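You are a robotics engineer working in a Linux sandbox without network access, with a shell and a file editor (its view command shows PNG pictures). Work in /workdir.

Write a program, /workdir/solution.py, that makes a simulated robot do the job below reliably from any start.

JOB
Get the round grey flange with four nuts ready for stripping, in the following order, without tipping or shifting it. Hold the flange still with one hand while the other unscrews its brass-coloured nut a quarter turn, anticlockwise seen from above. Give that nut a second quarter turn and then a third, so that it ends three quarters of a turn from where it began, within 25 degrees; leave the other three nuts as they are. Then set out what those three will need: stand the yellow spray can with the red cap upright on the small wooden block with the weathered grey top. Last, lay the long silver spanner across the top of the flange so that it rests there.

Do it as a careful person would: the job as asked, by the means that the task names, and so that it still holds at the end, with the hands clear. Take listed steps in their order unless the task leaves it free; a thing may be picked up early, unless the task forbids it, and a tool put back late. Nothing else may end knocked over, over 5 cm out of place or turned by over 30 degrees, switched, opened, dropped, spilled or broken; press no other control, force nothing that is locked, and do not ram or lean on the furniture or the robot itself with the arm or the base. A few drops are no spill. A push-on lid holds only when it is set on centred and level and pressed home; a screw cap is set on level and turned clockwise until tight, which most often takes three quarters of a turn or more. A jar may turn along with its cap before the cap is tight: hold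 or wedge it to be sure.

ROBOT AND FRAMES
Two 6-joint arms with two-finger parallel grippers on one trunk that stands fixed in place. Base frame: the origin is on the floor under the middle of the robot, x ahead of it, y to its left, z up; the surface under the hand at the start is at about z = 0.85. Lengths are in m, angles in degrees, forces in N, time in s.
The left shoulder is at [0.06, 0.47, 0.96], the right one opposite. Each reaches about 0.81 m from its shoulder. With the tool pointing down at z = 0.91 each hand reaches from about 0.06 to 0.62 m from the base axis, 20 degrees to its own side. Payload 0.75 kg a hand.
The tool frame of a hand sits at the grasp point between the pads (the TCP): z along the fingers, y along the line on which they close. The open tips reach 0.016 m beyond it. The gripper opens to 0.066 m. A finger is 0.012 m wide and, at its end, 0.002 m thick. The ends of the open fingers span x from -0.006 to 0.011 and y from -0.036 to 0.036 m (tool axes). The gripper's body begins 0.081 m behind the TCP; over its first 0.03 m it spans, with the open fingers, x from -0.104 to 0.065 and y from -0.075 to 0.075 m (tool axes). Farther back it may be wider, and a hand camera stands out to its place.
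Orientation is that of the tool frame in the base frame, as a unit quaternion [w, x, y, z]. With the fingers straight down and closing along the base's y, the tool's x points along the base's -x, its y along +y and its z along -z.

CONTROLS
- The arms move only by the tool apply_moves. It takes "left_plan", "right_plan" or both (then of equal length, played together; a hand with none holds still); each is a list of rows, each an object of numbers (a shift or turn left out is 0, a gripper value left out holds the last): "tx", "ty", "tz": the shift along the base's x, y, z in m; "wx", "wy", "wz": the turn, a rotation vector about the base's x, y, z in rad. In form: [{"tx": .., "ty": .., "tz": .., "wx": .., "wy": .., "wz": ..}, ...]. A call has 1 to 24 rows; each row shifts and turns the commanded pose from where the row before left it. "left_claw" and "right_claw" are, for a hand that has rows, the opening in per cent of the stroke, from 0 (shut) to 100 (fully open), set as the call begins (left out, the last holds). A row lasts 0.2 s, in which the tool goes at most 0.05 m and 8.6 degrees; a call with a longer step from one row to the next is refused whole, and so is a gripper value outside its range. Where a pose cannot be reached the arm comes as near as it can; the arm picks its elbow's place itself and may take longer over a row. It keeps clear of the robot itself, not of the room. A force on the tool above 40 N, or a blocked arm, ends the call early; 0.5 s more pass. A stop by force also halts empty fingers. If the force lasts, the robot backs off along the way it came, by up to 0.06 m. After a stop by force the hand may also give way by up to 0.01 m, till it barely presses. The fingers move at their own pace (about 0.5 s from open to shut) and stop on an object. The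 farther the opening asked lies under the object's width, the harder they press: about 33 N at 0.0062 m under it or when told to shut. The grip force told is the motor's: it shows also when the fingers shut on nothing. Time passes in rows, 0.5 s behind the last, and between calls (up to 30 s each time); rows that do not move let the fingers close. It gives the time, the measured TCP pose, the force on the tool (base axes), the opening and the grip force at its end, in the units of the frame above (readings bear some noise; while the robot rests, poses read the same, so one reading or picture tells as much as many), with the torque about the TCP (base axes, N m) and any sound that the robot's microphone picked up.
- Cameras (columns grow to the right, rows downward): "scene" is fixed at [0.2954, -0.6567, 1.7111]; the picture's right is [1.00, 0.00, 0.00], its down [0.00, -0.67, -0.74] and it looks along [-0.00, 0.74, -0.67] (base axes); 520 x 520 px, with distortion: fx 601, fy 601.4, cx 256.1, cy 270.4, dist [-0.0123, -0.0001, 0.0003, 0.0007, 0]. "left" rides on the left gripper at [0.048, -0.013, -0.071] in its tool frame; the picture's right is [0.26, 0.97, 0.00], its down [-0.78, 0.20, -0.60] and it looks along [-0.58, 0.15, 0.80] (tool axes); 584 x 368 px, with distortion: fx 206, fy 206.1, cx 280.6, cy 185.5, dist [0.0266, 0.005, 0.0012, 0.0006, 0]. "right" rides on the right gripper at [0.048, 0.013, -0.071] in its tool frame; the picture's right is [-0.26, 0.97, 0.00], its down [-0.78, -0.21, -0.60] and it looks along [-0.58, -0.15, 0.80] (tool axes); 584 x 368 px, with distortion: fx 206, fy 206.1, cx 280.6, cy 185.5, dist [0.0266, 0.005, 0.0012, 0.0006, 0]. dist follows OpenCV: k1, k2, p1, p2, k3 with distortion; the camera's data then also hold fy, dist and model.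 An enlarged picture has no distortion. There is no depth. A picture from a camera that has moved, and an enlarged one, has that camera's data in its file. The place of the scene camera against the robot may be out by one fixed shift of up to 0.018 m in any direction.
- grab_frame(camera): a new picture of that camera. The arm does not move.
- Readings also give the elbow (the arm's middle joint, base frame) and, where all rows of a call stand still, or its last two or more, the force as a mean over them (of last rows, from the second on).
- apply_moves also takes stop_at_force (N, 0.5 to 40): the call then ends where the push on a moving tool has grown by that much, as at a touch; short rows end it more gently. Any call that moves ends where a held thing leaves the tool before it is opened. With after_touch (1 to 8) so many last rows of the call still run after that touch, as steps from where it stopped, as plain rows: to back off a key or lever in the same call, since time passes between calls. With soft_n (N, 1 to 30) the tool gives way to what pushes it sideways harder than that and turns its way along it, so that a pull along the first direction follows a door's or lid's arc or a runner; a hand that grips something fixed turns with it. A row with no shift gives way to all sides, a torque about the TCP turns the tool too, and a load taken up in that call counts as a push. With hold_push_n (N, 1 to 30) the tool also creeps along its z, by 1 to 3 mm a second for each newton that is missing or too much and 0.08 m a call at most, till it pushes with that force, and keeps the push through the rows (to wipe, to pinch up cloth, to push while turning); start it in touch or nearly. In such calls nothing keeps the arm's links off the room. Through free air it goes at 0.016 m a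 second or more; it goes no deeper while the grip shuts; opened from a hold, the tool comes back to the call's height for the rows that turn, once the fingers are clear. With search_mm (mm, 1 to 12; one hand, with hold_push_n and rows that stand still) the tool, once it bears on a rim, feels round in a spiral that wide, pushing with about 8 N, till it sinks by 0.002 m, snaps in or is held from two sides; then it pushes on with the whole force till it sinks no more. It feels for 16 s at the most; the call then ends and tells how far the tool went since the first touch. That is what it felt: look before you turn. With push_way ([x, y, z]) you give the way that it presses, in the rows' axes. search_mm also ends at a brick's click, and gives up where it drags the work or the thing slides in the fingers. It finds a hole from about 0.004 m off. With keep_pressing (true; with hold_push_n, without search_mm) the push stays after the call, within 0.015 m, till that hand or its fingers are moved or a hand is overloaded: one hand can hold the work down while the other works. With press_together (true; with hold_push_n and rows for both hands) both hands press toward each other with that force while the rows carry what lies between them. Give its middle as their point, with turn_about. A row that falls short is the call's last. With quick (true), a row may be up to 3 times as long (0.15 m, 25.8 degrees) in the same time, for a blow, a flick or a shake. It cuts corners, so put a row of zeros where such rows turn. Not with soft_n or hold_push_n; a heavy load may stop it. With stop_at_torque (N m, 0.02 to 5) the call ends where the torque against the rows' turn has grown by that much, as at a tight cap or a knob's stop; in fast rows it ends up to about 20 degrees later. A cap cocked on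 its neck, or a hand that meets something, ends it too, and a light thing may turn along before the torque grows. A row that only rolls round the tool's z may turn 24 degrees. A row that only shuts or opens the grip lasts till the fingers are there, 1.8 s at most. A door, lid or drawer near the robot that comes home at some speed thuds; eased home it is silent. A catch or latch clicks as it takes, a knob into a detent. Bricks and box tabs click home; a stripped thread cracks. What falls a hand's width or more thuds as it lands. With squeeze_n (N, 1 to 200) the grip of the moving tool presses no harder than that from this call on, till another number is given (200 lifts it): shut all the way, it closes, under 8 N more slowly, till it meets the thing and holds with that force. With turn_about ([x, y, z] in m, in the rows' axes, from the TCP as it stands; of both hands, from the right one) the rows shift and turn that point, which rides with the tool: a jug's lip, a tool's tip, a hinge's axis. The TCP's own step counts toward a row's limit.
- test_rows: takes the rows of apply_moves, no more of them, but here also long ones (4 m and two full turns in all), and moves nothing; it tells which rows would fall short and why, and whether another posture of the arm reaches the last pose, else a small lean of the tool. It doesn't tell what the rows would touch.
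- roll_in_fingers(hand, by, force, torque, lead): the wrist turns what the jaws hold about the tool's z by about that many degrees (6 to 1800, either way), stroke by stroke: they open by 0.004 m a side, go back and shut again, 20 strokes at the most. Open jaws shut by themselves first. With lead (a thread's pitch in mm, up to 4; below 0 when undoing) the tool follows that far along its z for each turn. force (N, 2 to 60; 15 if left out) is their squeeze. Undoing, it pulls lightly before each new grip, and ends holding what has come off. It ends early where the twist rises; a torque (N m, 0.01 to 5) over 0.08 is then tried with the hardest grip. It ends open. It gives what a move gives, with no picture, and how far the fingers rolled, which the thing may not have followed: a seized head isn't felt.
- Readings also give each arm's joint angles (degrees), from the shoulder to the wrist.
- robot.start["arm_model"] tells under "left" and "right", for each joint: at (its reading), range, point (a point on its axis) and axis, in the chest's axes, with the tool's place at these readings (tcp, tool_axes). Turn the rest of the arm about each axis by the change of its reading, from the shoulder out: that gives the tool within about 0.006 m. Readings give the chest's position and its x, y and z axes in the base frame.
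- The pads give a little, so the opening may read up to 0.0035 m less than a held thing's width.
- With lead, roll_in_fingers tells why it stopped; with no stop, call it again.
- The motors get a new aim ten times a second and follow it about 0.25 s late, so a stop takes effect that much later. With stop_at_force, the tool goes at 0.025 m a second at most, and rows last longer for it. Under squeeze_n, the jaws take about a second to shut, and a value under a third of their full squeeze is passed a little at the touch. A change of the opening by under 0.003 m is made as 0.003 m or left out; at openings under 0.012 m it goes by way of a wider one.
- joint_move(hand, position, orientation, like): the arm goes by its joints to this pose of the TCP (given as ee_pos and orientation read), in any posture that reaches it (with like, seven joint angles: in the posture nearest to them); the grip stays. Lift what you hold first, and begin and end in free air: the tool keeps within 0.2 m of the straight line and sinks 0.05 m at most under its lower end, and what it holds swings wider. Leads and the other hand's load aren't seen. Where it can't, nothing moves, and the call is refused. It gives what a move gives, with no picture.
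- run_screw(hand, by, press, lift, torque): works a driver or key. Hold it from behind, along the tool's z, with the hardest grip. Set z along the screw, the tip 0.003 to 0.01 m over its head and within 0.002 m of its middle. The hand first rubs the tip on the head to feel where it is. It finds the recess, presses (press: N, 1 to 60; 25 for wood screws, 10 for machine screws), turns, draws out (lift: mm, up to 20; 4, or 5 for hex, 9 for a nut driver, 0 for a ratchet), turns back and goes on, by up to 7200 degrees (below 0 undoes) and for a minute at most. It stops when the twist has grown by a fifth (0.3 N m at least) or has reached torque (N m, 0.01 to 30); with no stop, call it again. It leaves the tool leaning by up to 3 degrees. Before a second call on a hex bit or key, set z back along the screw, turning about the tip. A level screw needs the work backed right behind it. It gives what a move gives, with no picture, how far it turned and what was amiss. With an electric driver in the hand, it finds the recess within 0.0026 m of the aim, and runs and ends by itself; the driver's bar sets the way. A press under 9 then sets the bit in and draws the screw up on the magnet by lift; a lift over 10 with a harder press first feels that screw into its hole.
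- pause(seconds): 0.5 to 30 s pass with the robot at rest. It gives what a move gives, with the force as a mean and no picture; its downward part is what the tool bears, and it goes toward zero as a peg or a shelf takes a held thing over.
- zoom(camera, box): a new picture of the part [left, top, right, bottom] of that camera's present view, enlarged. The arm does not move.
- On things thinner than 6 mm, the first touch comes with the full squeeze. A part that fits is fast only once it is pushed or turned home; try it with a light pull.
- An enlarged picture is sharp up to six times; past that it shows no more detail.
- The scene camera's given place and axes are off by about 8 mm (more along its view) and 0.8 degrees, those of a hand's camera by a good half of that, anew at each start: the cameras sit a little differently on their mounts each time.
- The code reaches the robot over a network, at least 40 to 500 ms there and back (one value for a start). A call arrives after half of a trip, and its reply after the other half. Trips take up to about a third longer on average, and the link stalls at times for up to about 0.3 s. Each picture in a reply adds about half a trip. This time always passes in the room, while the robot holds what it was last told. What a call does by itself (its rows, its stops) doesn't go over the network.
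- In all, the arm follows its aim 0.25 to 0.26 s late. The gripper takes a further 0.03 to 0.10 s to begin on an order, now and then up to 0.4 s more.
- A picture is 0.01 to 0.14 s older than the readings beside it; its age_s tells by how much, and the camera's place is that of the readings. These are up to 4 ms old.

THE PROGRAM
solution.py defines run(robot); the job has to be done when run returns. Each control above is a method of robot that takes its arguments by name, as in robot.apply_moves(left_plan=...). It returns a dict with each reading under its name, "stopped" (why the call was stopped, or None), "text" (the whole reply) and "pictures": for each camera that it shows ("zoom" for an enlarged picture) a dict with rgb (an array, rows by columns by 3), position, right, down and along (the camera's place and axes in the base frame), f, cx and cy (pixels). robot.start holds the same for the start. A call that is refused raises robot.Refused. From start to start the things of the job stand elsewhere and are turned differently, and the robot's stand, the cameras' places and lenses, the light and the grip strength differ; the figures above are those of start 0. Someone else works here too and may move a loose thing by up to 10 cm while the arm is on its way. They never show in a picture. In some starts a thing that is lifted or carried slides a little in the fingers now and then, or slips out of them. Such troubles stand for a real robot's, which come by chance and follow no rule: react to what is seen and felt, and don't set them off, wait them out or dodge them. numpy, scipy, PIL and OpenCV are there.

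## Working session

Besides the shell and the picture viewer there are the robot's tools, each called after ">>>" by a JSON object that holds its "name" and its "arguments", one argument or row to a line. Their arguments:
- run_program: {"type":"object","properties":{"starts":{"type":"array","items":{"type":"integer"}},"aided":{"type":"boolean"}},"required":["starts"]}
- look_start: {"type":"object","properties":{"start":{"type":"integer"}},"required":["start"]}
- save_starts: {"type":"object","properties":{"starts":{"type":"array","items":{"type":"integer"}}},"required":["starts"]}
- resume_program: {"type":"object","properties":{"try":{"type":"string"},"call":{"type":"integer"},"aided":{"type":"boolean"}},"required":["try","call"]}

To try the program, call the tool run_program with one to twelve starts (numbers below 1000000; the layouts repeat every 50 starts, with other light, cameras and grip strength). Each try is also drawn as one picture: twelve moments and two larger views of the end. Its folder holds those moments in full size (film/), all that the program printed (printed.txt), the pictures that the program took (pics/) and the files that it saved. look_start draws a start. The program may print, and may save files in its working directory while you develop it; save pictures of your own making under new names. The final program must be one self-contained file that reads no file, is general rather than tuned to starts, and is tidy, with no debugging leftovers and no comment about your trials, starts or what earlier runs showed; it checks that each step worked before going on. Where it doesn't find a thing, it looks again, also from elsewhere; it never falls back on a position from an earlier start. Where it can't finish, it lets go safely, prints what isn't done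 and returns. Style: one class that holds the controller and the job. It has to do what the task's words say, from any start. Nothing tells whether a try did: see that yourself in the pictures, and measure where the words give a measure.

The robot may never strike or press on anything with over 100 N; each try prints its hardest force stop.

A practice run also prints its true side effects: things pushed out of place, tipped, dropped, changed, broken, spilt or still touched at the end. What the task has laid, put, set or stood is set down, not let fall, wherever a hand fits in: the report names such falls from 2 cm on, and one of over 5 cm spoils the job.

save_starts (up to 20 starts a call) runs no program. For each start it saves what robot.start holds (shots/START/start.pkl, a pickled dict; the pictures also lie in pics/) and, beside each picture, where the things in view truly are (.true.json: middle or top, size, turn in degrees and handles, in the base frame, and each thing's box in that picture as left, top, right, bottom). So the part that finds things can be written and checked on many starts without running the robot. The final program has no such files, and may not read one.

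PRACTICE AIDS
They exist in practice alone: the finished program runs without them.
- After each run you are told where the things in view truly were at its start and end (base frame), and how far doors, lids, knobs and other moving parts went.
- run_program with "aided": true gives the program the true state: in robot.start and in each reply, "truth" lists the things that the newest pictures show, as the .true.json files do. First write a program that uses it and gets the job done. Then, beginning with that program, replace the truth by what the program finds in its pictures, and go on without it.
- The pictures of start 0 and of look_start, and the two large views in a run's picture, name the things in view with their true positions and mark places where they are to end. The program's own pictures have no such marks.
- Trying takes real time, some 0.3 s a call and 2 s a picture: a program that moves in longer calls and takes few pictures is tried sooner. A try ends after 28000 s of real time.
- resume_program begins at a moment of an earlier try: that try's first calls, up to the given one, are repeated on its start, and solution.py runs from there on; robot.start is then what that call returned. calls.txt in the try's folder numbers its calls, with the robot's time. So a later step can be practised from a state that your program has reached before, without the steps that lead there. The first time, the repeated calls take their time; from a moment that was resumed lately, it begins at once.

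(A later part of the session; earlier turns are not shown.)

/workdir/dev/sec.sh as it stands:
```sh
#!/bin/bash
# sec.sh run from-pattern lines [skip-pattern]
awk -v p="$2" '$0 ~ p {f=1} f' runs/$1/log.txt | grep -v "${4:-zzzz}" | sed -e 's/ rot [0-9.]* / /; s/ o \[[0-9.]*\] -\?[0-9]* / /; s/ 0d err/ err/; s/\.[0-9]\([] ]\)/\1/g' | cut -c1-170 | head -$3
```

>>> {"name": "run_program", "arguments": {
  "starts": [0,6,7,11,14,17,23,26],
  "aided": true
}}

```text
start 0: the program ran to its end; ended at 567 s after 282 calls; force stops 0; side effects: none; picture: runs/013_start0/film.png
truly, at the start (base frame, m): bolted pipe flange middle [0.567, 0.163, 0.867], turned -118.0 degrees; brass flange nut middle [0.619, 0.179, 0.896], turned to 1080.0 degrees (shut 0.0, open 1440.0); rust remover middle [0.29, -0.157, 0.967], turned -124.0 degrees; weathered block middle [0.377, -0.007, 0.87], turned 68.0 degrees; bench spanner middle [0.397, 0.29, 0.853], turned -76.0 degrees; black flange nut middle [0.515, 0.147, 0.891], turned to -0.0 degrees (shut 0.0, open 1440.0); impact wrench socket middle [0.568, -0.622, 1.087], turned to 0.0 degrees (shut 0.0, open 360.0); zinc flange nut middle [0.551, 0.215, 0.891], turned to -0.0 degrees (shut 0.0, open 1440.0); first brass screw middle [0.54, -0.35, 0.931], slid to 0.0 (shut 0.0, open 0.029); trigger middle [0.641, -0.516, 1.029], slid to -0.0 (shut 0.0, open 0.008); rusty flange nut middle [0.583, 0.111, 0.891], turned to -0.0 degrees (shut 0.0, open 1440.0); outer nail middle [0.54, -0.03, 0.93], slid to 0.0 (shut 0.0, open 0.03); nut collar middle [0.583, 0.111, 0.885], slid to -0.0 (shut -0.001, open 0.009); second brass screw middle [0.54, -0.27, 0.931], slid to 0.0 (shut 0.0, open 0.029); trigger middle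 [0.641, -0.624, 1.029], slid to -0.0 (shut 0.0, open 0.008); cordless riveter middle [0.65, -0.515, 1.012], turned -179.0 degrees
truly, at the end (base frame, m): bolted pipe flange middle [0.567, 0.163, 0.867], turned -118.0 degrees; brass flange nut middle [0.619, 0.179, 0.898], turned to 1350.7 degrees (shut 0.0, open 1440.0); rust remover middle [0.372, -0.015, 1.008], turned -121.0 degrees; weathered block middle [0.377, -0.007, 0.87], turned 68.0 degrees; bench spanner middle [0.397, 0.29, 0.853], turned -76.0 degrees; impact wrench socket middle [0.568, -0.622, 1.087], turned to 0.0 degrees (shut 0.0, open 360.0); impact driver chuck middle [0.606, -0.732, 1.087], turned to 0.0 degrees (shut 0.0, open 360.0); bracket with rivet middle [0.53, 0.39, 0.885], turned 90.0 degrees; trigger middle [0.641, -0.624, 1.029], slid to -0.0 (shut 0.0, open 0.008); zinc flange nut middle [0.551, 0.215, 0.891], turned to -0.0 degrees (shut 0.0, open 1440.0); impact wrench middle [0.666, -0.625, 1.019], turned 178.0 degrees; nut collar middle [0.551, 0.215, 0.885], slid to -0.0 (shut -0.001, open 0.009); first brass screw middle [0.54, -0.35, 0.931], slid to 0.0 (shut 0.0, open 0.029); cordless drill chuck middle [0.586, -0.838, 1.087], turned to 0.0 degrees (shut 0.0, open 360.0); cordless riveter middle [0.65, -0.515, 1.012], turned -179.0 degrees; black flange nut middle [0.515, 0.147, 0.891], turned to -0.0 degrees (shut 0.0, open 1440.0)
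truly, parts that move: brass flange nut turns from 0 (shut) to 1440 (open) degrees: 1080 at the start, 1079.7 to 1350.7 on the way, 1350.7 at the end; black flange nut turns from 0 (shut) to 1440 (open) degrees: -0 at the start, -0 to -0 on the way, -0 at the end; impact wrench socket turns from 0 (shut) to 360 (open) degrees: 0 at the start, 0 to 0 on the way, 0 at the end; zinc flange nut turns from 0 (shut) to 1440 (open) degrees: -0 at the start, -0 to -0 on the way, -0 at the end; first brass screw slides from 0 (shut) to 29 (open) mm: 0 at the start, 0 to 0 on the way, 0 at the end; trigger slides from 0 (shut) to 8 (open) mm: -0 at the start, -0 to -0 on the way, -0 at the end; rusty flange nut turns from 0 (shut) to 1440 (open) degrees: -0 at the start, -0 to -0 on the way, -0 at the end; outer nail slides from 0 (shut) to 30 (open) mm: 0 at the start, 0 to 0 on the way, 0 at the end
Trouble: the left arm was stopped on its way.
Trouble: the left arm was stopped on its way.
Trouble: the left arm was stopped on its way.
Trouble: the left arm was stopped on its way.
Trouble: the left arm was stopped on its way.
Not done: laying the spanner across the flange.

start 6: the program ran to its end; ended at 421 s after 265 calls; force stops 0; side effects: none; picture: runs/013_start6/film.png
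truly, at the start (base frame, m): bolted pipe flange middle [0.546, 0.139, 0.867], turned 78.0 degrees; brass flange nut middle [0.501, 0.11, 0.896], turned to 1080.0 degrees (shut 0.0, open 1440.0); rust remover middle [0.376, -0.209, 0.967], turned -173.0 degrees; weathered block middle [0.372, 0.061, 0.87], turned 99.0 degrees; bench spanner middle [0.238, 0.301, 0.853], turned -80.0 degrees; nut collar middle [0.501, 0.11, 0.89], slid to 0.0053 (shut -0.001, open 0.009); rusty flange nut middle [0.517, 0.184, 0.891], turned to -0.0 degrees (shut 0.0, open 1440.0); impact wrench socket middle [0.568, -0.622, 1.087], turned to 0.0 degrees (shut 0.0, open 360.0); nut collar middle [0.517, 0.184, 0.885], slid to -0.0 (shut -0.001, open 0.009); first brass screw middle [0.54, -0.35, 0.931], slid to 0.0 (shut 0.0, open 0.029); trigger middle [0.641, -0.516, 1.029], slid to -0.0 (shut 0.0, open 0.008); zinc flange nut middle [0.575, 0.094, 0.891], turned to -0.0 degrees (shut 0.0, open 1440.0); black flange nut middle [0.591, 0.168, 0.891], turned to -0.0 degrees (shut 0.0, open 1440.0); nut collar middle [0.575, 0.094, 0.885], slid to -0.0 (shut -0.001, open 0.009); outer nail middle [0.54, -0.03, 0.93], slid to 0.0 (shut 0.0, open 0.03); nut collar middle [0.591, 0.168, 0.885], slid to -0.0 (shut -0.001, open 0.009)
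truly, at the end (base frame, m): bolted pipe flange middle [0.546, 0.139, 0.867], turned 78.0 degrees; brass flange nut middle [0.5, 0.109, 0.898], turned to 1346.0 degrees (shut 0.0, open 1440.0); rust remover middle [0.37, 0.052, 1.008], turned -151.0 degrees; weathered block middle [0.372, 0.061, 0.87], turned 99.0 degrees; bench spanner middle [0.553, 0.139, 0.887], turned -11.0 degrees; impact wrench socket middle [0.568, -0.622, 1.087], turned to 0.0 degrees (shut 0.0, open 360.0); impact driver chuck middle [0.606, -0.732, 1.087], turned to 0.0 degrees (shut 0.0, open 360.0); bracket with rivet middle [0.53, 0.39, 0.885], turned 90.0 degrees; trigger middle [0.641, -0.624, 1.029], slid to -0.0 (shut 0.0, open 0.008); rusty flange nut middle [0.516, 0.184, 0.891], turned to -0.0 degrees (shut 0.0, open 1440.0); nut collar middle [0.516, 0.184, 0.885], slid to -0.0 (shut -0.001, open 0.009); impact wrench middle [0.666, -0.625, 1.019], turned 178.0 degrees; first brass screw middle [0.54, -0.35, 0.931], slid to 0.0 (shut 0.0, open 0.029); cordless drill chuck middle [0.586, -0.838, 1.087], turned to 0.0 degrees (shut 0.0, open 360.0); cordless riveter middle [0.65, -0.515, 1.012], turned -179.0 degrees; trigger middle [0.641, -0.734, 1.029], slid to -0.0 (shut 0.0, open 0.008)
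truly, parts that move: brass flange nut turns from 0 (shut) to 1440 (open) degrees: 1080 at the start, 1080 to 1346 on the way, 1346 at the end; nut collar slides from -1 (shut) to 9 (open) mm: 5.3 at the start, -0 to 6.5 on the way, -0 at the end; rusty flange nut turns from 0 (shut) to 1440 (open) degrees: -0 at the start, -0 to -0 on the way, -0 at the end; impact wrench socket turns from 0 (shut) to 360 (open) degrees: 0 at the start, 0 to 0 on the way, 0 at the end; first brass screw slides from 0 (shut) to 29 (open) mm: 0 at the start, 0 to 0 on the way, 0 at the end; trigger slides from 0 (shut) to 8 (open) mm: -0 at the start, -0 to -0 on the way, -0 at the end; zinc flange nut turns from 0 (shut) to 1440 (open) degrees: -0 at the start, -0 to -0 on the way, -0 at the end; black flange nut turns from 0 (shut) to 1440 (open) degrees: -0 at the start, -0 to -0 on the way, -0 at the end
Trouble: the carried can does not show.
Trouble: the spanner is not under the fingers.
Done: the nut is turned by 268 degrees, the can and the spanner are set out.

start 7: the program ran to its end; ended at 422 s after 228 calls; force stops 0; side effects: none; picture: runs/013_start7/film.png
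truly, at the start (base frame, m): bolted pipe flange middle [0.553, 0.119, 0.867], turned 90.0 degrees; brass flange nut middle [0.515, 0.081, 0.896], turned to 1080.0 degrees (shut 0.0, open 1440.0); rust remover middle [0.42, -0.241, 0.967], turned -78.0 degrees; weathered block middle [0.396, -0.09, 0.87], turned -46.0 degrees; bench spanner middle [0.318, 0.364, 0.853], turned -7.0 degrees; rusty flange nut middle [0.515, 0.157, 0.891], turned to -0.0 degrees (shut 0.0, open 1440.0); inner nail middle [0.54, -0.1, 0.93], slid to 0.0 (shut 0.0, open 0.03); outer nail middle [0.54, -0.03, 0.93], slid to 0.0 (shut 0.0, open 0.03); nut collar middle [0.515, 0.081, 0.89], slid to 0.0053 (shut -0.001, open 0.009); black screw middle [0.54, -0.19, 0.902], slid to 0.029 (shut 0.0, open 0.029); pine trial beam middle [0.54, -0.19, 0.885], turned 90.0 degrees; second brass screw middle [0.54, -0.27, 0.931], slid to 0.0 (shut 0.0, open 0.029); black flange nut middle [0.591, 0.157, 0.891], turned to -0.0 degrees (shut 0.0, open 1440.0); zinc flange nut middle [0.591, 0.081, 0.891], turned to -0.0 degrees (shut 0.0, open 1440.0); bracket with rivet middle [0.53, 0.39, 0.885], turned 90.0 degrees; first brass screw middle [0.54, -0.35, 0.931], slid to 0.0 (shut 0.0, open 0.029)
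truly, at the end (base frame, m): bolted pipe flange middle [0.552, 0.12, 0.867], turned 89.0 degrees; brass flange nut middle [0.512, 0.082, 0.898], turned to 1350.3 degrees (shut 0.0, open 1440.0); rust remover middle [0.394, -0.093, 1.008], turned -60.0 degrees; weathered block middle [0.396, -0.09, 0.87], turned -46.0 degrees; bench spanner middle [0.559, 0.12, 0.887], turned -1.0 degrees; impact wrench socket middle [0.568, -0.622, 1.087], turned to 0.0 degrees (shut 0.0, open 360.0); impact driver chuck middle [0.606, -0.732, 1.087], turned to 0.0 degrees (shut 0.0, open 360.0); bracket with rivet middle [0.53, 0.39, 0.885], turned 90.0 degrees; trigger middle [0.641, -0.624, 1.029], slid to -0.0 (shut 0.0, open 0.008); impact wrench middle [0.666, -0.625, 1.019], turned 178.0 degrees; rusty flange nut middle [0.514, 0.159, 0.891], turned to -0.0 degrees (shut 0.0, open 1440.0); first brass screw middle [0.54, -0.35, 0.931], slid to 0.0 (shut 0.0, open 0.029); cordless drill chuck middle [0.586, -0.838, 1.087], turned to 0.0 degrees (shut 0.0, open 360.0); cordless riveter middle [0.65, -0.515, 1.012], turned -179.0 degrees; trigger middle [0.641, -0.734, 1.029], slid to -0.0 (shut 0.0, open 0.008); nut collar middle [0.514, 0.159, 0.885], slid to -0.0 (shut -0.001, open 0.009)
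truly, parts that move: brass flange nut turns from 0 (shut) to 1440 (open) degrees: 1080 at the start, 1080 to 1350.3 on the way, 1350.3 at the end; rusty flange nut turns from 0 (shut) to 1440 (open) degrees: -0 at the start, -0 to -0 on the way, -0 at the end; inner nail slides from 0 (shut) to 30 (open) mm: 0 at the start, 0 to 0 on the way, 0 at the end; outer nail slides from 0 (shut) to 30 (open) mm: 0 at the start, 0 to 0 on the way, 0 at the end; nut collar slides from -1 (shut) to 9 (open) mm: 5.3 at the start, -0 to 6.6 on the way, -0 at the end; black screw slides from 0 (shut) to 29 (open) mm: 29 at the start, 29 to 29 on the way, 29 at the end; second brass screw slides from 0 (shut) to 29 (open) mm: 0 at the start, 0 to 0 on the way, 0 at the end; black flange nut turns from 0 (shut) to 1440 (open) degrees: -0 at the start, -0 to -0 on the way, -0 at the end
Done: the nut is turned by 271 degrees, the can and the spanner are set out.

start 11: the program ran to its end; ended at 535 s after 290 calls; force stops 0; side effects: bench spanner was let fall 3 cm into its place; picture: runs/013_start11/film.png
truly, at the start (base frame, m): bolted pipe flange middle [0.54, 0.247, 0.867], turned -75.0 degrees; brass flange nut middle [0.567, 0.294, 0.896], turned to 1080.0 degrees (shut 0.0, open 1440.0); rust remover middle [0.388, -0.214, 0.967], turned -104.0 degrees; weathered block middle [0.333, 0.026, 0.87], turned -6.0 degrees; bench spanner middle [0.363, 0.356, 0.853], turned 100.0 degrees; impact wrench socket middle [0.568, -0.572, 1.087], turned to 0.0 degrees (shut 0.0, open 360.0); zinc flange nut middle [0.493, 0.274, 0.891], turned to -0.0 degrees (shut 0.0, open 1440.0); nut collar middle [0.493, 0.274, 0.885], slid to -0.0 (shut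 -0.001, open 0.009); black flange nut middle [0.513, 0.2, 0.891], turned to -0.0 degrees (shut 0.0, open 1440.0); trigger middle [0.641, -0.466, 1.029], slid to -0.0 (shut 0.0, open 0.008); first brass screw middle [0.54, -0.3, 0.931], slid to 0.0 (shut 0.0, open 0.029); impact driver chuck middle [0.606, -0.682, 1.087], turned to 0.0 degrees (shut 0.0, open 360.0); trigger middle [0.641, -0.574, 1.029], slid to -0.0 (shut 0.0, open 0.008); rusty flange nut middle [0.587, 0.22, 0.891], turned to -0.0 degrees (shut 0.0, open 1440.0); bracket with rivet middle [0.53, 0.44, 0.885], turned 90.0 degrees; cordless riveter middle [0.65, -0.465, 1.012], turned -179.0 degrees
truly, at the end (base frame, m): bolted pipe flange middle [0.541, 0.249, 0.867], turned -75.0 degrees; brass flange nut middle [0.568, 0.295, 0.898], turned to 1350.1 degrees (shut 0.0, open 1440.0); rust remover middle [0.338, 0.004, 1.008], turned -91.0 degrees; weathered block middle [0.333, 0.026, 0.87], turned -6.0 degrees; bench spanner middle [0.548, 0.251, 0.887], turned -165.0 degrees; impact wrench socket middle [0.568, -0.572, 1.087], turned to 0.0 degrees (shut 0.0, open 360.0); impact driver chuck middle [0.606, -0.682, 1.087], turned to 0.0 degrees (shut 0.0, open 360.0); zinc flange nut middle [0.494, 0.275, 0.891], turned to -0.0 degrees (shut 0.0, open 1440.0); nut collar middle [0.494, 0.275, 0.885], slid to -0.0 (shut -0.001, open 0.009); trigger middle [0.641, -0.574, 1.029], slid to -0.0 (shut 0.0, open 0.008); cordless drill chuck middle [0.586, -0.788, 1.087], turned to 0.0 degrees (shut 0.0, open 360.0); bracket with rivet middle [0.53, 0.44, 0.885], turned 90.0 degrees; trigger middle [0.641, -0.684, 1.029], slid to -0.0 (shut 0.0, open 0.008); impact wrench middle [0.666, -0.575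, 1.019], turned 178.0 degrees; nut collar middle [0.568, 0.295, 0.892], slid to 0.0066 (shut -0.001, open 0.009); black flange nut middle [0.514, 0.202, 0.891], turned to -0.0 degrees (shut 0.0, open 1440.0)
truly, parts that move: brass flange nut turns from 0 (shut) to 1440 (open) degrees: 1080 at the start, 1079.9 to 1350.1 on the way, 1350.1 at the end; impact wrench socket turns from 0 (shut) to 360 (open) degrees: 0 at the start, 0 to 0 on the way, 0 at the end; zinc flange nut turns from 0 (shut) to 1440 (open) degrees: -0 at the start, -0 to -0 on the way, -0 at the end; nut collar slides from -1 (shut) to 9 (open) mm: -0 at the start, -0 to 6.6 on the way, 6.6 at the end; black flange nut turns from 0 (shut) to 1440 (open) degrees: -0 at the start, -0 to -0 on the way, -0 at the end; trigger slides from 0 (shut) to 8 (open) mm: -0 at the start, -0 to -0 on the way, -0 at the end; first brass screw slides from 0 (shut) to 29 (open) mm: 0 at the start, 0 to 0 on the way, 0 at the end; impact driver chuck turns from 0 (shut) to 360 (open) degrees: 0 at the start, 0 to 0 on the way, 0 at the end
Trouble: the right hand missed the flange's top.
Trouble: the spanner slipped out.
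Trouble: the spanner slipped out.
Done: the nut is turned by 271 degrees, the can and the spanner are set out.

start 14: the program ran to its end; ended at 483 s after 256 calls; force stops 0; side effects: none; picture: runs/013_start14/film.png
truly, at the start (base frame, m): bolted pipe flange middle [0.587, 0.143, 0.867], turned 76.0 degrees; brass flange nut middle [0.541, 0.115, 0.896], turned to 1080.0 degrees (shut 0.0, open 1440.0); rust remover middle [0.287, -0.217, 0.967], turned 129.0 degrees; weathered block middle [0.28, -0.02, 0.87], turned 29.0 degrees; bench spanner middle [0.261, 0.233, 0.853], turned -101.0 degrees; outer nail middle [0.54, -0.03, 0.93], slid to 0.0 (shut 0.0, open 0.03); inner nail middle [0.54, -0.1, 0.93], slid to 0.0 (shut 0.0, open 0.03); nut collar middle [0.541, 0.115, 0.89], slid to 0.0053 (shut -0.001, open 0.009); black screw middle [0.54, -0.19, 0.902], slid to 0.029 (shut 0.0, open 0.029); rusty flange nut middle [0.559, 0.189, 0.891], turned to -0.0 degrees (shut 0.0, open 1440.0); nut collar middle [0.559, 0.189, 0.885], slid to -0.0 (shut -0.001, open 0.009); pine trial beam middle [0.54, -0.19, 0.885], turned 90.0 degrees; second brass screw middle [0.54, -0.27, 0.931], slid to 0.0 (shut 0.0, open 0.029); bracket with rivet middle [0.53, 0.39, 0.885], turned 90.0 degrees; zinc flange nut middle [0.615, 0.097, 0.891], turned to -0.0 degrees (shut 0.0, open 1440.0); black flange nut middle [0.633, 0.171, 0.891], turned to -0.0 degrees (shut 0.0, open 1440.0)
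truly, at the end (base frame, m): bolted pipe flange middle [0.587, 0.143, 0.867], turned 76.0 degrees; brass flange nut middle [0.541, 0.115, 0.898], turned to 1348.6 degrees (shut 0.0, open 1440.0); rust remover middle [0.284, -0.026, 1.008], turned 145.0 degrees; weathered block middle [0.28, -0.02, 0.87], turned 29.0 degrees; bench spanner middle [0.595, 0.142, 0.9], turned -15.0 degrees; impact wrench socket middle [0.568, -0.622, 1.087], turned to 0.0 degrees (shut 0.0, open 360.0); impact driver chuck middle [0.606, -0.732, 1.087], turned to 0.0 degrees (shut 0.0, open 360.0); trigger middle [0.641, -0.624, 1.029], slid to -0.0 (shut 0.0, open 0.008); bracket with rivet middle [0.53, 0.39, 0.885], turned 90.0 degrees; impact wrench middle [0.666, -0.625, 1.019], turned 178.0 degrees; cordless drill chuck middle [0.586, -0.838, 1.087], turned to 0.0 degrees (shut 0.0, open 360.0); first brass screw middle [0.54, -0.35, 0.931], slid to 0.0 (shut 0.0, open 0.029); trigger middle [0.641, -0.734, 1.029], slid to -0.0 (shut 0.0, open 0.008); cordless riveter middle [0.65, -0.515, 1.012], turned -179.0 degrees; direction switch middle [0.662, -0.741, 1.051], slid to 0.006 (shut -0.006, open 0.006); cable splice middle [0.51, 0.57, 0.857], turned 90.0 degrees
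truly, parts that move: brass flange nut turns from 0 (shut) to 1440 (open) degrees: 1080 at the start, 1080 to 1348.6 on the way, 1348.6 at the end; outer nail slides from 0 (shut) to 30 (open) mm: 0 at the start, 0 to 0 on the way, 0 at the end; inner nail slides from 0 (shut) to 30 (open) mm: 0 at the start, 0 to 0 on the way, 0 at the end; nut collar slides from -1 (shut) to 9 (open) mm: 5.3 at the start, -0 to 6.6 on the way, -0 at the end; black screw slides from 0 (shut) to 29 (open) mm: 29 at the start, 29 to 29 on the way, 29 at the end; rusty flange nut turns from 0 (shut) to 1440 (open) degrees: -0 at the start, -0 to -0 on the way, -0 at the end; second brass screw slides from 0 (shut) to 29 (open) mm: 0 at the start, 0 to 0 on the way, 0 at the end; zinc flange nut turns from 0 (shut) to 1440 (open) degrees: -0 at the start, -0 to -0 on the way, -0 at the end
Done: the nut is turned by 270 degrees, the can and the spanner are set out.

start 17: the program ran to its end; ended at 470 s after 279 calls; force stops 1, the hardest at 40 N; side effects: none; picture: runs/013_start17/film.png
truly, at the start (base frame, m): bolted pipe flange middle [0.555, 0.09, 0.867], turned 114.0 degrees; brass flange nut middle [0.536, 0.04, 0.896], turned to 1080.0 degrees (shut 0.0, open 1440.0); rust remover middle [0.364, -0.317, 0.967], turned 89.0 degrees; weathered block middle [0.359, -0.037, 0.87], turned 16.0 degrees; bench spanner middle [0.282, 0.191, 0.853], turned 101.0 degrees; rusty flange nut middle [0.505, 0.109, 0.891], turned to -0.0 degrees (shut 0.0, open 1440.0); nut collar middle [0.536, 0.04, 0.89], slid to 0.0053 (shut -0.001, open 0.009); outer nail middle [0.59, -0.08, 0.93], slid to 0.0 (shut 0.0, open 0.03); inner nail middle [0.59, -0.15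, 0.93], slid to 0.0 (shut 0.0, open 0.03); black flange nut middle [0.574, 0.141, 0.891], turned to -0.0 degrees (shut 0.0, open 1440.0); nut collar middle [0.574, 0.141, 0.885], slid to -0.0 (shut -0.001, open 0.009); black screw middle [0.59, -0.24, 0.902], slid to 0.029 (shut 0.0, open 0.029); pine trial beam middle [0.59, -0.24, 0.885], turned 90.0 degrees; zinc flange nut middle [0.605, 0.071, 0.891], turned to -0.0 degrees (shut 0.0, open 1440.0); nut collar middle [0.605, 0.071, 0.885], slid to -0.0 (shut -0.001, open 0.009); second brass screw middle [0.59, -0.32, 0.931], slid to 0.0 (shut 0.0, open 0.029)
truly, at the end (base frame, m): bolted pipe flange middle [0.555, 0.091, 0.867], turned 114.0 degrees; brass flange nut middle [0.535, 0.041, 0.898], turned to 1348.1 degrees (shut 0.0, open 1440.0); rust remover middle [0.355, -0.037, 1.007], turned 128.0 degrees; weathered block middle [0.359, -0.037, 0.87], turned 16.0 degrees; bench spanner middle [0.274, 0.195, 0.853], turned 98.0 degrees; impact wrench socket middle [0.619, -0.671, 1.087], turned to 0.0 degrees (shut 0.0, open 360.0); bracket with rivet middle [0.58, 0.34, 0.885], turned 90.0 degrees; first brass screw middle [0.59, -0.4, 0.931], slid to 0.0 (shut 0.0, open 0.029); trigger middle [0.692, -0.565, 1.029], slid to -0.0 (shut 0.0, open 0.008); cable splice middle [0.56, 0.52, 0.857], turned 90.0 degrees; impact driver chuck middle [0.656, -0.781, 1.087], turned to 0.0 degrees (shut 0.0, open 360.0); rusty flange nut middle [0.504, 0.111, 0.891], turned to -0.0 degrees (shut 0.0, open 1440.0); trigger middle [0.692, -0.674, 1.029], slid to -0.0 (shut 0.0, open 0.008); nut collar middle [0.504, 0.111, 0.885], slid to -0.0 (shut -0.001, open 0.009); black flange nut middle [0.574, 0.141, 0.891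], turned to -0.0 degrees (shut 0.0, open 1440.0); second brass screw middle [0.59, -0.32, 0.931], slid to 0.0 (shut 0.0, open 0.029)
truly, parts that move: brass flange nut turns from 0 (shut) to 1440 (open) degrees: 1080 at the start, 1077.9 to 1348.1 on the way, 1348.1 at the end; rusty flange nut turns from 0 (shut) to 1440 (open) degrees: -0 at the start, -0 to -0 on the way, -0 at the end; nut collar slides from -1 (shut) to 9 (open) mm: 5.3 at the start, -0 to 6.6 on the way, -0 at the end; outer nail slides from 0 (shut) to 30 (open) mm: 0 at the start, 0 to 0 on the way, 0 at the end; inner nail slides from 0 (shut) to 30 (open) mm: 0 at the start, 0 to 0 on the way, 0 at the end; black flange nut turns from 0 (shut) to 1440 (open) degrees: -0 at the start, -0 to -0 on the way, -0 at the end; black screw slides from 0 (shut) to 29 (open) mm: 29 at the start, 29 to 29 on the way, 29 at the end; zinc flange nut turns from 0 (shut) to 1440 (open) degrees: -0 at the start, -0 to -0 on the way, -0 at the end
Trouble: the spanner slipped out.
Trouble: the flange is not where it was.
Trouble: the spanner slipped out.
Trouble: the spanner is not where it was.
Trouble: the spanner is not where it was.
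Not done: laying the spanner across the flange.

start 23: the program ran to its end; ended at 747 s after 396 calls; force stops 2, the hardest at 40 N; side effects: none; picture: runs/013_start23/film.png
truly, at the start (base frame, m): bolted pipe flange middle [0.558, 0.23, 0.867], turned -2.0 degrees; brass flange nut middle [0.521, 0.269, 0.896], turned to 1080.0 degrees (shut 0.0, open 1440.0); rust remover middle [0.295, -0.249, 0.967], turned -116.0 degrees; weathered block middle [0.367, 0.056, 0.87], turned 43.0 degrees; bench spanner middle [0.426, 0.444, 0.853], turned 88.0 degrees; impact wrench socket middle [0.568, -0.572, 1.087], turned to 0.0 degrees (shut 0.0, open 360.0); trigger middle [0.641, -0.466, 1.029], slid to -0.0 (shut 0.0, open 0.008); first brass screw middle [0.54, -0.3, 0.931], slid to 0.0 (shut 0.0, open 0.029); zinc flange nut middle [0.519, 0.193, 0.891], turned to -0.0 degrees (shut 0.0, open 1440.0); impact driver chuck middle [0.606, -0.682, 1.087], turned to 0.0 degrees (shut 0.0, open 360.0); trigger middle [0.641, -0.574, 1.029], slid to -0.0 (shut 0.0, open 0.008); cordless riveter middle [0.65, -0.465, 1.012], turned -179.0 degrees; impact wrench middle [0.666, -0.575, 1.019], turned 178.0 degrees; bracket with rivet middle [0.53, 0.44, 0.885], turned 90.0 degrees; rusty flange nut middle [0.597, 0.267, 0.891], turned to -0.0 degrees (shut 0.0, open 1440.0); second brass screw middle [0.54, -0.22, 0.931], slid to 0.0 (shut 0.0, open 0.029)
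truly, at the end (base frame, m): bolted pipe flange middle [0.559, 0.23, 0.867], turned -2.0 degrees; brass flange nut middle [0.522, 0.27, 0.898], turned to 1352.8 degrees (shut 0.0, open 1440.0); rust remover middle [0.35, 0.055, 1.008], turned -95.0 degrees; weathered block middle [0.353, 0.047, 0.87], turned 37.0 degrees; bench spanner middle [0.56, 0.224, 0.887], turned 89.0 degrees; impact wrench socket middle [0.568, -0.572, 1.087], turned to 0.0 degrees (shut 0.0, open 360.0); impact driver chuck middle [0.606, -0.682, 1.087], turned to 0.0 degrees (shut 0.0, open 360.0); nut collar middle [0.522, 0.27, 0.892], slid to 0.0066 (shut -0.001, open 0.009); trigger middle [0.641, -0.574, 1.029], slid to -0.0 (shut 0.0, open 0.008); cordless drill chuck middle [0.586, -0.788, 1.087], turned to 0.0 degrees (shut 0.0, open 360.0); bracket with rivet middle [0.53, 0.44, 0.885], turned 90.0 degrees; trigger middle [0.641, -0.684, 1.029], slid to -0.0 (shut 0.0, open 0.008); zinc flange nut middle [0.519, 0.193, 0.891], turned to -0.0 degrees (shut 0.0, open 1440.0); nut collar middle [0.519, 0.193, 0.885], slid to -0.0 (shut -0.001, open 0.009); impact wrench middle [0.666, -0.575, 1.019], turned 178.0 degrees; direction switch middle [0.662, -0.691, 1.051], slid to 0.006 (shut -0.006, open 0.006)
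truly, parts that move: brass flange nut turns from 0 (shut) to 1440 (open) degrees: 1080 at the start, 1080 to 1352.8 on the way, 1352.8 at the end; impact wrench socket turns from 0 (shut) to 360 (open) degrees: 0 at the start, 0 to 0 on the way, 0 at the end; trigger slides from 0 (shut) to 8 (open) mm: -0 at the start, -0 to -0 on the way, -0 at the end; first brass screw slides from 0 (shut) to 29 (open) mm: 0 at the start, 0 to 0 on the way, 0 at the end; zinc flange nut turns from 0 (shut) to 1440 (open) degrees: -0 at the start, -0 to -0 on the way, -0 at the end; impact driver chuck turns from 0 (shut) to 360 (open) degrees: 0 at the start, 0 to 0 on the way, 0 at the end; rusty flange nut turns from 0 (shut) to 1440 (open) degrees: -0 at the start, -0 to -0 on the way, -0 at the end; second brass screw slides from 0 (shut) to 29 (open) mm: 0 at the start, 0 to 0 on the way, 0 at the end
Trouble: the right hand missed the flange's top.
Trouble: the carried can does not show.
Trouble: the can does not get onto the block.
Done: the nut is turned by 273 degrees, the can and the spanner are set out.

start 26: the program ran to its end; ended at 568 s after 285 calls; force stops 0; side effects: none; picture: runs/013_start26/film.png
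truly, at the start (base frame, m): bolted pipe flange middle [0.558, 0.193, 0.867], turned 176.0 degrees; brass flange nut middle [0.594, 0.152, 0.896], turned to 1080.0 degrees (shut 0.0, open 1440.0); rust remover middle [0.351, -0.235, 0.967], turned 76.0 degrees; weathered block middle [0.383, 0.062, 0.87], turned -36.0 degrees; bench spanner middle [0.332, 0.33, 0.853], turned 139.0 degrees; black flange nut middle [0.522, 0.234, 0.891], turned to -0.0 degrees (shut 0.0, open 1440.0); nut collar middle [0.522, 0.234, 0.885], slid to -0.0 (shut -0.001, open 0.009); rusty flange nut middle [0.517, 0.157, 0.891], turned to -0.0 degrees (shut 0.0, open 1440.0); nut collar middle [0.517, 0.157, 0.885], slid to -0.0 (shut -0.001, open 0.009); inner nail middle [0.59, -0.05, 0.93], slid to 0.0 (shut 0.0, open 0.03); zinc flange nut middle [0.599, 0.229, 0.891], turned to -0.0 degrees (shut 0.0, open 1440.0); outer nail middle [0.59, 0.02, 0.93], slid to 0.0 (shut 0.0, open 0.03); nut collar middle [0.599, 0.229, 0.885], slid to -0.0 (shut -0.001, open 0.009); nut collar middle [0.594, 0.152, 0.89], slid to 0.0053 (shut -0.001, open 0.009); black screw middle [0.59, -0.14, 0.902], slid to 0.029 (shut 0.0, open 0.029); pine trial beam middle [0.59, -0.14, 0.885], turned 90.0 degrees
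truly, at the end (base frame, m): bolted pipe flange middle [0.559, 0.195, 0.867], turned 175.0 degrees; brass flange nut middle [0.593, 0.153, 0.898], turned to 1350.1 degrees (shut 0.0, open 1440.0); rust remover middle [0.388, 0.068, 1.008], turned 97.0 degrees; weathered block middle [0.383, 0.062, 0.87], turned -36.0 degrees; bench spanner middle [0.557, 0.195, 0.887], turned 175.0 degrees; impact wrench socket middle [0.618, -0.572, 1.087], turned to 0.0 degrees (shut 0.0, open 360.0); impact driver chuck middle [0.656, -0.682, 1.087], turned to 0.0 degrees (shut 0.0, open 360.0); black flange nut middle [0.524, 0.236, 0.891], turned to -0.0 degrees (shut 0.0, open 1440.0); nut collar middle [0.524, 0.236, 0.885], slid to -0.0 (shut -0.001, open 0.009); cordless drill chuck middle [0.636, -0.788, 1.087], turned to 0.0 degrees (shut 0.0, open 360.0); trigger middle [0.691, -0.574, 1.029], slid to -0.0 (shut 0.0, open 0.008); rusty flange nut middle [0.517, 0.16, 0.891], turned to -0.0 degrees (shut 0.0, open 1440.0); nut collar middle [0.517, 0.16, 0.885], slid to -0.0 (shut -0.001, open 0.009); bracket with rivet middle [0.58, 0.44, 0.885], turned 90.0 degrees; trigger middle [0.691, -0.684, 1.029], slid to -0.0 (shut 0.0, open 0.008); zinc flange nut middle [0.6, 0.229, 0.891], turned to -0.0 degrees (shut 0.0, open 1440.0)
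truly, parts that move: brass flange nut turns from 0 (shut) to 1440 (open) degrees: 1080 at the start, 1080 to 1350.1 on the way, 1350.1 at the end; black flange nut turns from 0 (shut) to 1440 (open) degrees: -0 at the start, -0 to -0 on the way, -0 at the end; nut collar slides from -1 (shut) to 9 (open) mm: -0 at the start, -0 to 6.6 on the way, -0 at the end; rusty flange nut turns from 0 (shut) to 1440 (open) degrees: -0 at the start, -0 to -0 on the way, -0 at the end; inner nail slides from 0 (shut) to 30 (open) mm: 0 at the start, 0 to 0 on the way, 0 at the end; zinc flange nut turns from 0 (shut) to 1440 (open) degrees: -0 at the start, -0 to -0 on the way, -0 at the end; outer nail slides from 0 (shut) to 30 (open) mm: 0 at the start, 0 to 0 on the way, 0 at the end; black screw slides from 0 (shut) to 29 (open) mm: 29 at the start, 29 to 29 on the way, 29 at the end
Done: the nut is turned by 269 degrees, the can and the spanner are set out.
```

```bash
cd /workdir; grep -H "hold miss\|plan_hold" runs/013_start*/log.txt | sed 's/runs.013_//; s/.log.txt//' | cut -c1-150; dev/sec.sh 013_start0 "== lay_spanner" 40
```

```text
start0:  > plan_hold () -> (0.6133, ([-65.5 -2.9 63.8] yaw 141.5 tilt 114.6), 0.062, [ -7.633  -15.3717], -29.74)
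start0:  > plan_hold () -> (2.72, ([-73.9 -22.5 71.2] yaw -89.5 tilt 104.0), 0.062, [ -7.7048 -15.3679], -1.623)
start0:  = hold miss [0.5 1.1 -0.6] tip r [57.6 -0.3] slack [9.3]
start11:  > plan_hold () -> (4.24, ([-76.6 40.3 65.0] yaw 106.5 tilt 104.0), 0.062, [-0.1696 -0.0297], -70.94)
start11:  = hold miss [-3.0 -2.9 -13.7] tip r [74.3 -13.1] slack [10.9]
start11:  > plan_hold () -> (5.137, ([-78.1 13.1 69.0] yaw -86.4 tilt 104.0), 0.062, [ 0.4425 -0.73  ], -16.56)
start11:  = hold miss [-1.3 -2.8 -1.9] tip r [75.0 -2.3] slack [9.7]
start14:  > plan_hold () -> (2.233, ([67.9 -43.3 47.5] yaw 73.0 tilt 114.3), 0, [-18.6102   2.6786], -60.19)
start14:  > plan_hold () -> (4.987, ([83.1 -0.4 63.8] yaw 54.0 tilt 104.3), 0.062, [-16.5633  -2.812 ], -65.04)
start14:  = hold miss [1.6 2.1 0.3] tip r [68.7 -0.1] slack [14.2]
start17:  > plan_hold () -> (1.3, ([3.9 -85.5 61.1] yaw -113.8 tilt 108.5), 0.062, [-19.1333  -7.2036], -39.11)
start17:  = hold miss [1.4 1.1 1.7] tip r [65.2 2.2] slack [15.6]
start23:  > plan_hold () -> (4.012, ([-5.5 79.5 69.1] yaw -159.6 tilt 104.0), 0.062, [-2.6063  0.8922], -49.13)
start23:  > plan_hold () -> (4.977, ([-7.7 77.2 70.4] yaw 14.3 tilt 104.0), 0.062, [-3.8448  0.681 ], 51.78)
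start23:  = hold miss [2.2 -0.8 27.2] tip r [67.4 27.9] slack [7.0]
start23:  > plan_hold () -> (4.313, ([-6.1 79.3 69.1] yaw -160.0 tilt 104.0), 0.062, [-2.9997  0.7147], -69.09)
start23:  = hold miss [-3.0 -11.2 -4.0] tip r [80.4 -4.4] slack [14.3]
start26:  > plan_hold () -> (1.295, ([33.5 -64.3 48.8] yaw -35.3 tilt 118.0), 0, [-11.6752 -13.5431], -5.969)
start26:  > plan_hold () -> (1.386, ([-54.2 -62.8 67.9] yaw -153.2 tilt 104.0), 0.062, [ -9.7706 -15.1287], -63.16)
start26:  = hold miss [0.1 0.9 2.4] tip r [64.9 2.9] slack [14.7]
start6:  > plan_hold () -> (2.493, ([63.3 42.1 50.6] yaw -22.0 tilt 131.2), 0, [-20.2332  10.0693], -55.85)
start6:  = hold miss [3.1 3.4 1.6] tip r [67.8 1.4] slack [28.6]
start7:  > plan_hold () -> (0.9804, ([50.3 -58.0 47.4] yaw 45.0 tilt 114.6), 0, [-16.1542   3.4992], -167)
start7:  = hold miss [0.5 2.3 -0.1] tip r [65.0 -0.4] slack [20.0]
== lay_spanner
  v223_scene
  > best_fit (flange, 0.8) -> ([552 182 848] yaw 0 tilt 0.2)
  v224_scene
  > fit (([552 180 850] yaw 0 tilt 0.5), 0.9534, 1) moved [0 -2 1]
  > face_brass () -> (([552 180 850] yaw 18 tilt 0.5), 3.193)
  > fit_nut () -> (([604 198 850] yaw 62 tilt 0.5), 0.9844)
  > best_fit (spanner, 0.8) -> ([723 -101 850] yaw 89 tilt 0.0)
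  v225_scene
  > best_fit (spanner, 0.8) -> ([724 -102 850] yaw 89 tilt 0.0)
== pick_spanner
#226 t384 L1 left_claw=100 [305 383 1180] cmd [0 0 0] err [-0 0 0] F [1 -1 -0] gap 65 0N 
#227 t388 L17 [459 125 1045] cmd [154 -258 -133] 21d err [-1 0 -2] F [-18 16 -10] gap 65 0N 
  v228_left
  > best_fit (spanner, 2) -> ([682 -205 848] yaw -89 tilt 0.1)
  > plan_spanner_grip () -> ([-1 -0 17] yaw 180 tilt 146.0)
#229 t395 L24 [411 128 1176] cmd [-47 4 129] 27d err [-0 -2 1] F [4 -4 10] gap 65 0N 
#230 t398 L24 [434 67 1161] cmd [72 -119 -52] 27d err [-49 58 37] F [-7 6 -2] gap 65 0N 
    left hand out of reach, approached as far as the arm can: row 14 (row 14: the arm is stretched; short by 0.009 m and 0 degrees)
#231 t402 L24 [438 60 1156] cmd [30 -36 -24] 1d err [-26 29 19] F [-10 9 -6] gap 65 0N 
    left hand out of reach, approached as far as the arm can: row 19 (row 19: the arm is stretched; short by 0.005 m and 0 degrees)
#232 t407 L24 [436 62 1159] cmd [21 -24 -15] err [-24 26 18] F [2 -1 5] gap 65 0N 
    left hand out of reach, approached as far as the arm can: row 20 (row 20: the arm is stretched; short by 0.007 m and 0 degrees)
!!! Trouble: the left arm was stopped on its way.
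== withdraw
#233 t413 L24 [317 365 1157] cmd [-120 306 -2] 70d err [2 -4 0] F [11 -5 9] gap 65 0N 
#234 t414 L3 [305 376 1158] cmd [-11 11 -0] 4d err [-0 0 0] F [10 -5 8] gap 65 0N 
== lay_spanner
  v235_scene
  > best_fit (flange, 0.8) -> ([552 183 848] yaw 0 tilt 0.2)
  v236_scene
  > fit (([552 180 850] yaw 0 tilt 0.5), 0.9537, 1) moved [0 -2 2]
  > face_brass () -> (([552 180 850] yaw 18 tilt 0.5), 3.2)
  > fit_nut () -> (([604 198 850] yaw 62 tilt 0.5), 0.9844)
  > best_fit (spanner, 0.8) -> ([723 -101 850] yaw 89 tilt 0.0)
  v237_scene
  > best_fit (spanner, 0.8) -> ([724 -104 849] yaw 89 tilt 0.1)
== pick_spanner
#238 t422 L1 left_claw=100 [305 377 1158] cmd [0 0 0] err [-0 1 -0] F [6 -3 3] gap 65 0N 
#239 t426 L17 [455 127 1046] cmd [154 -253 -110] 21d err [-4 3 -1] F [-17 16 -11] gap 65 0N 
```

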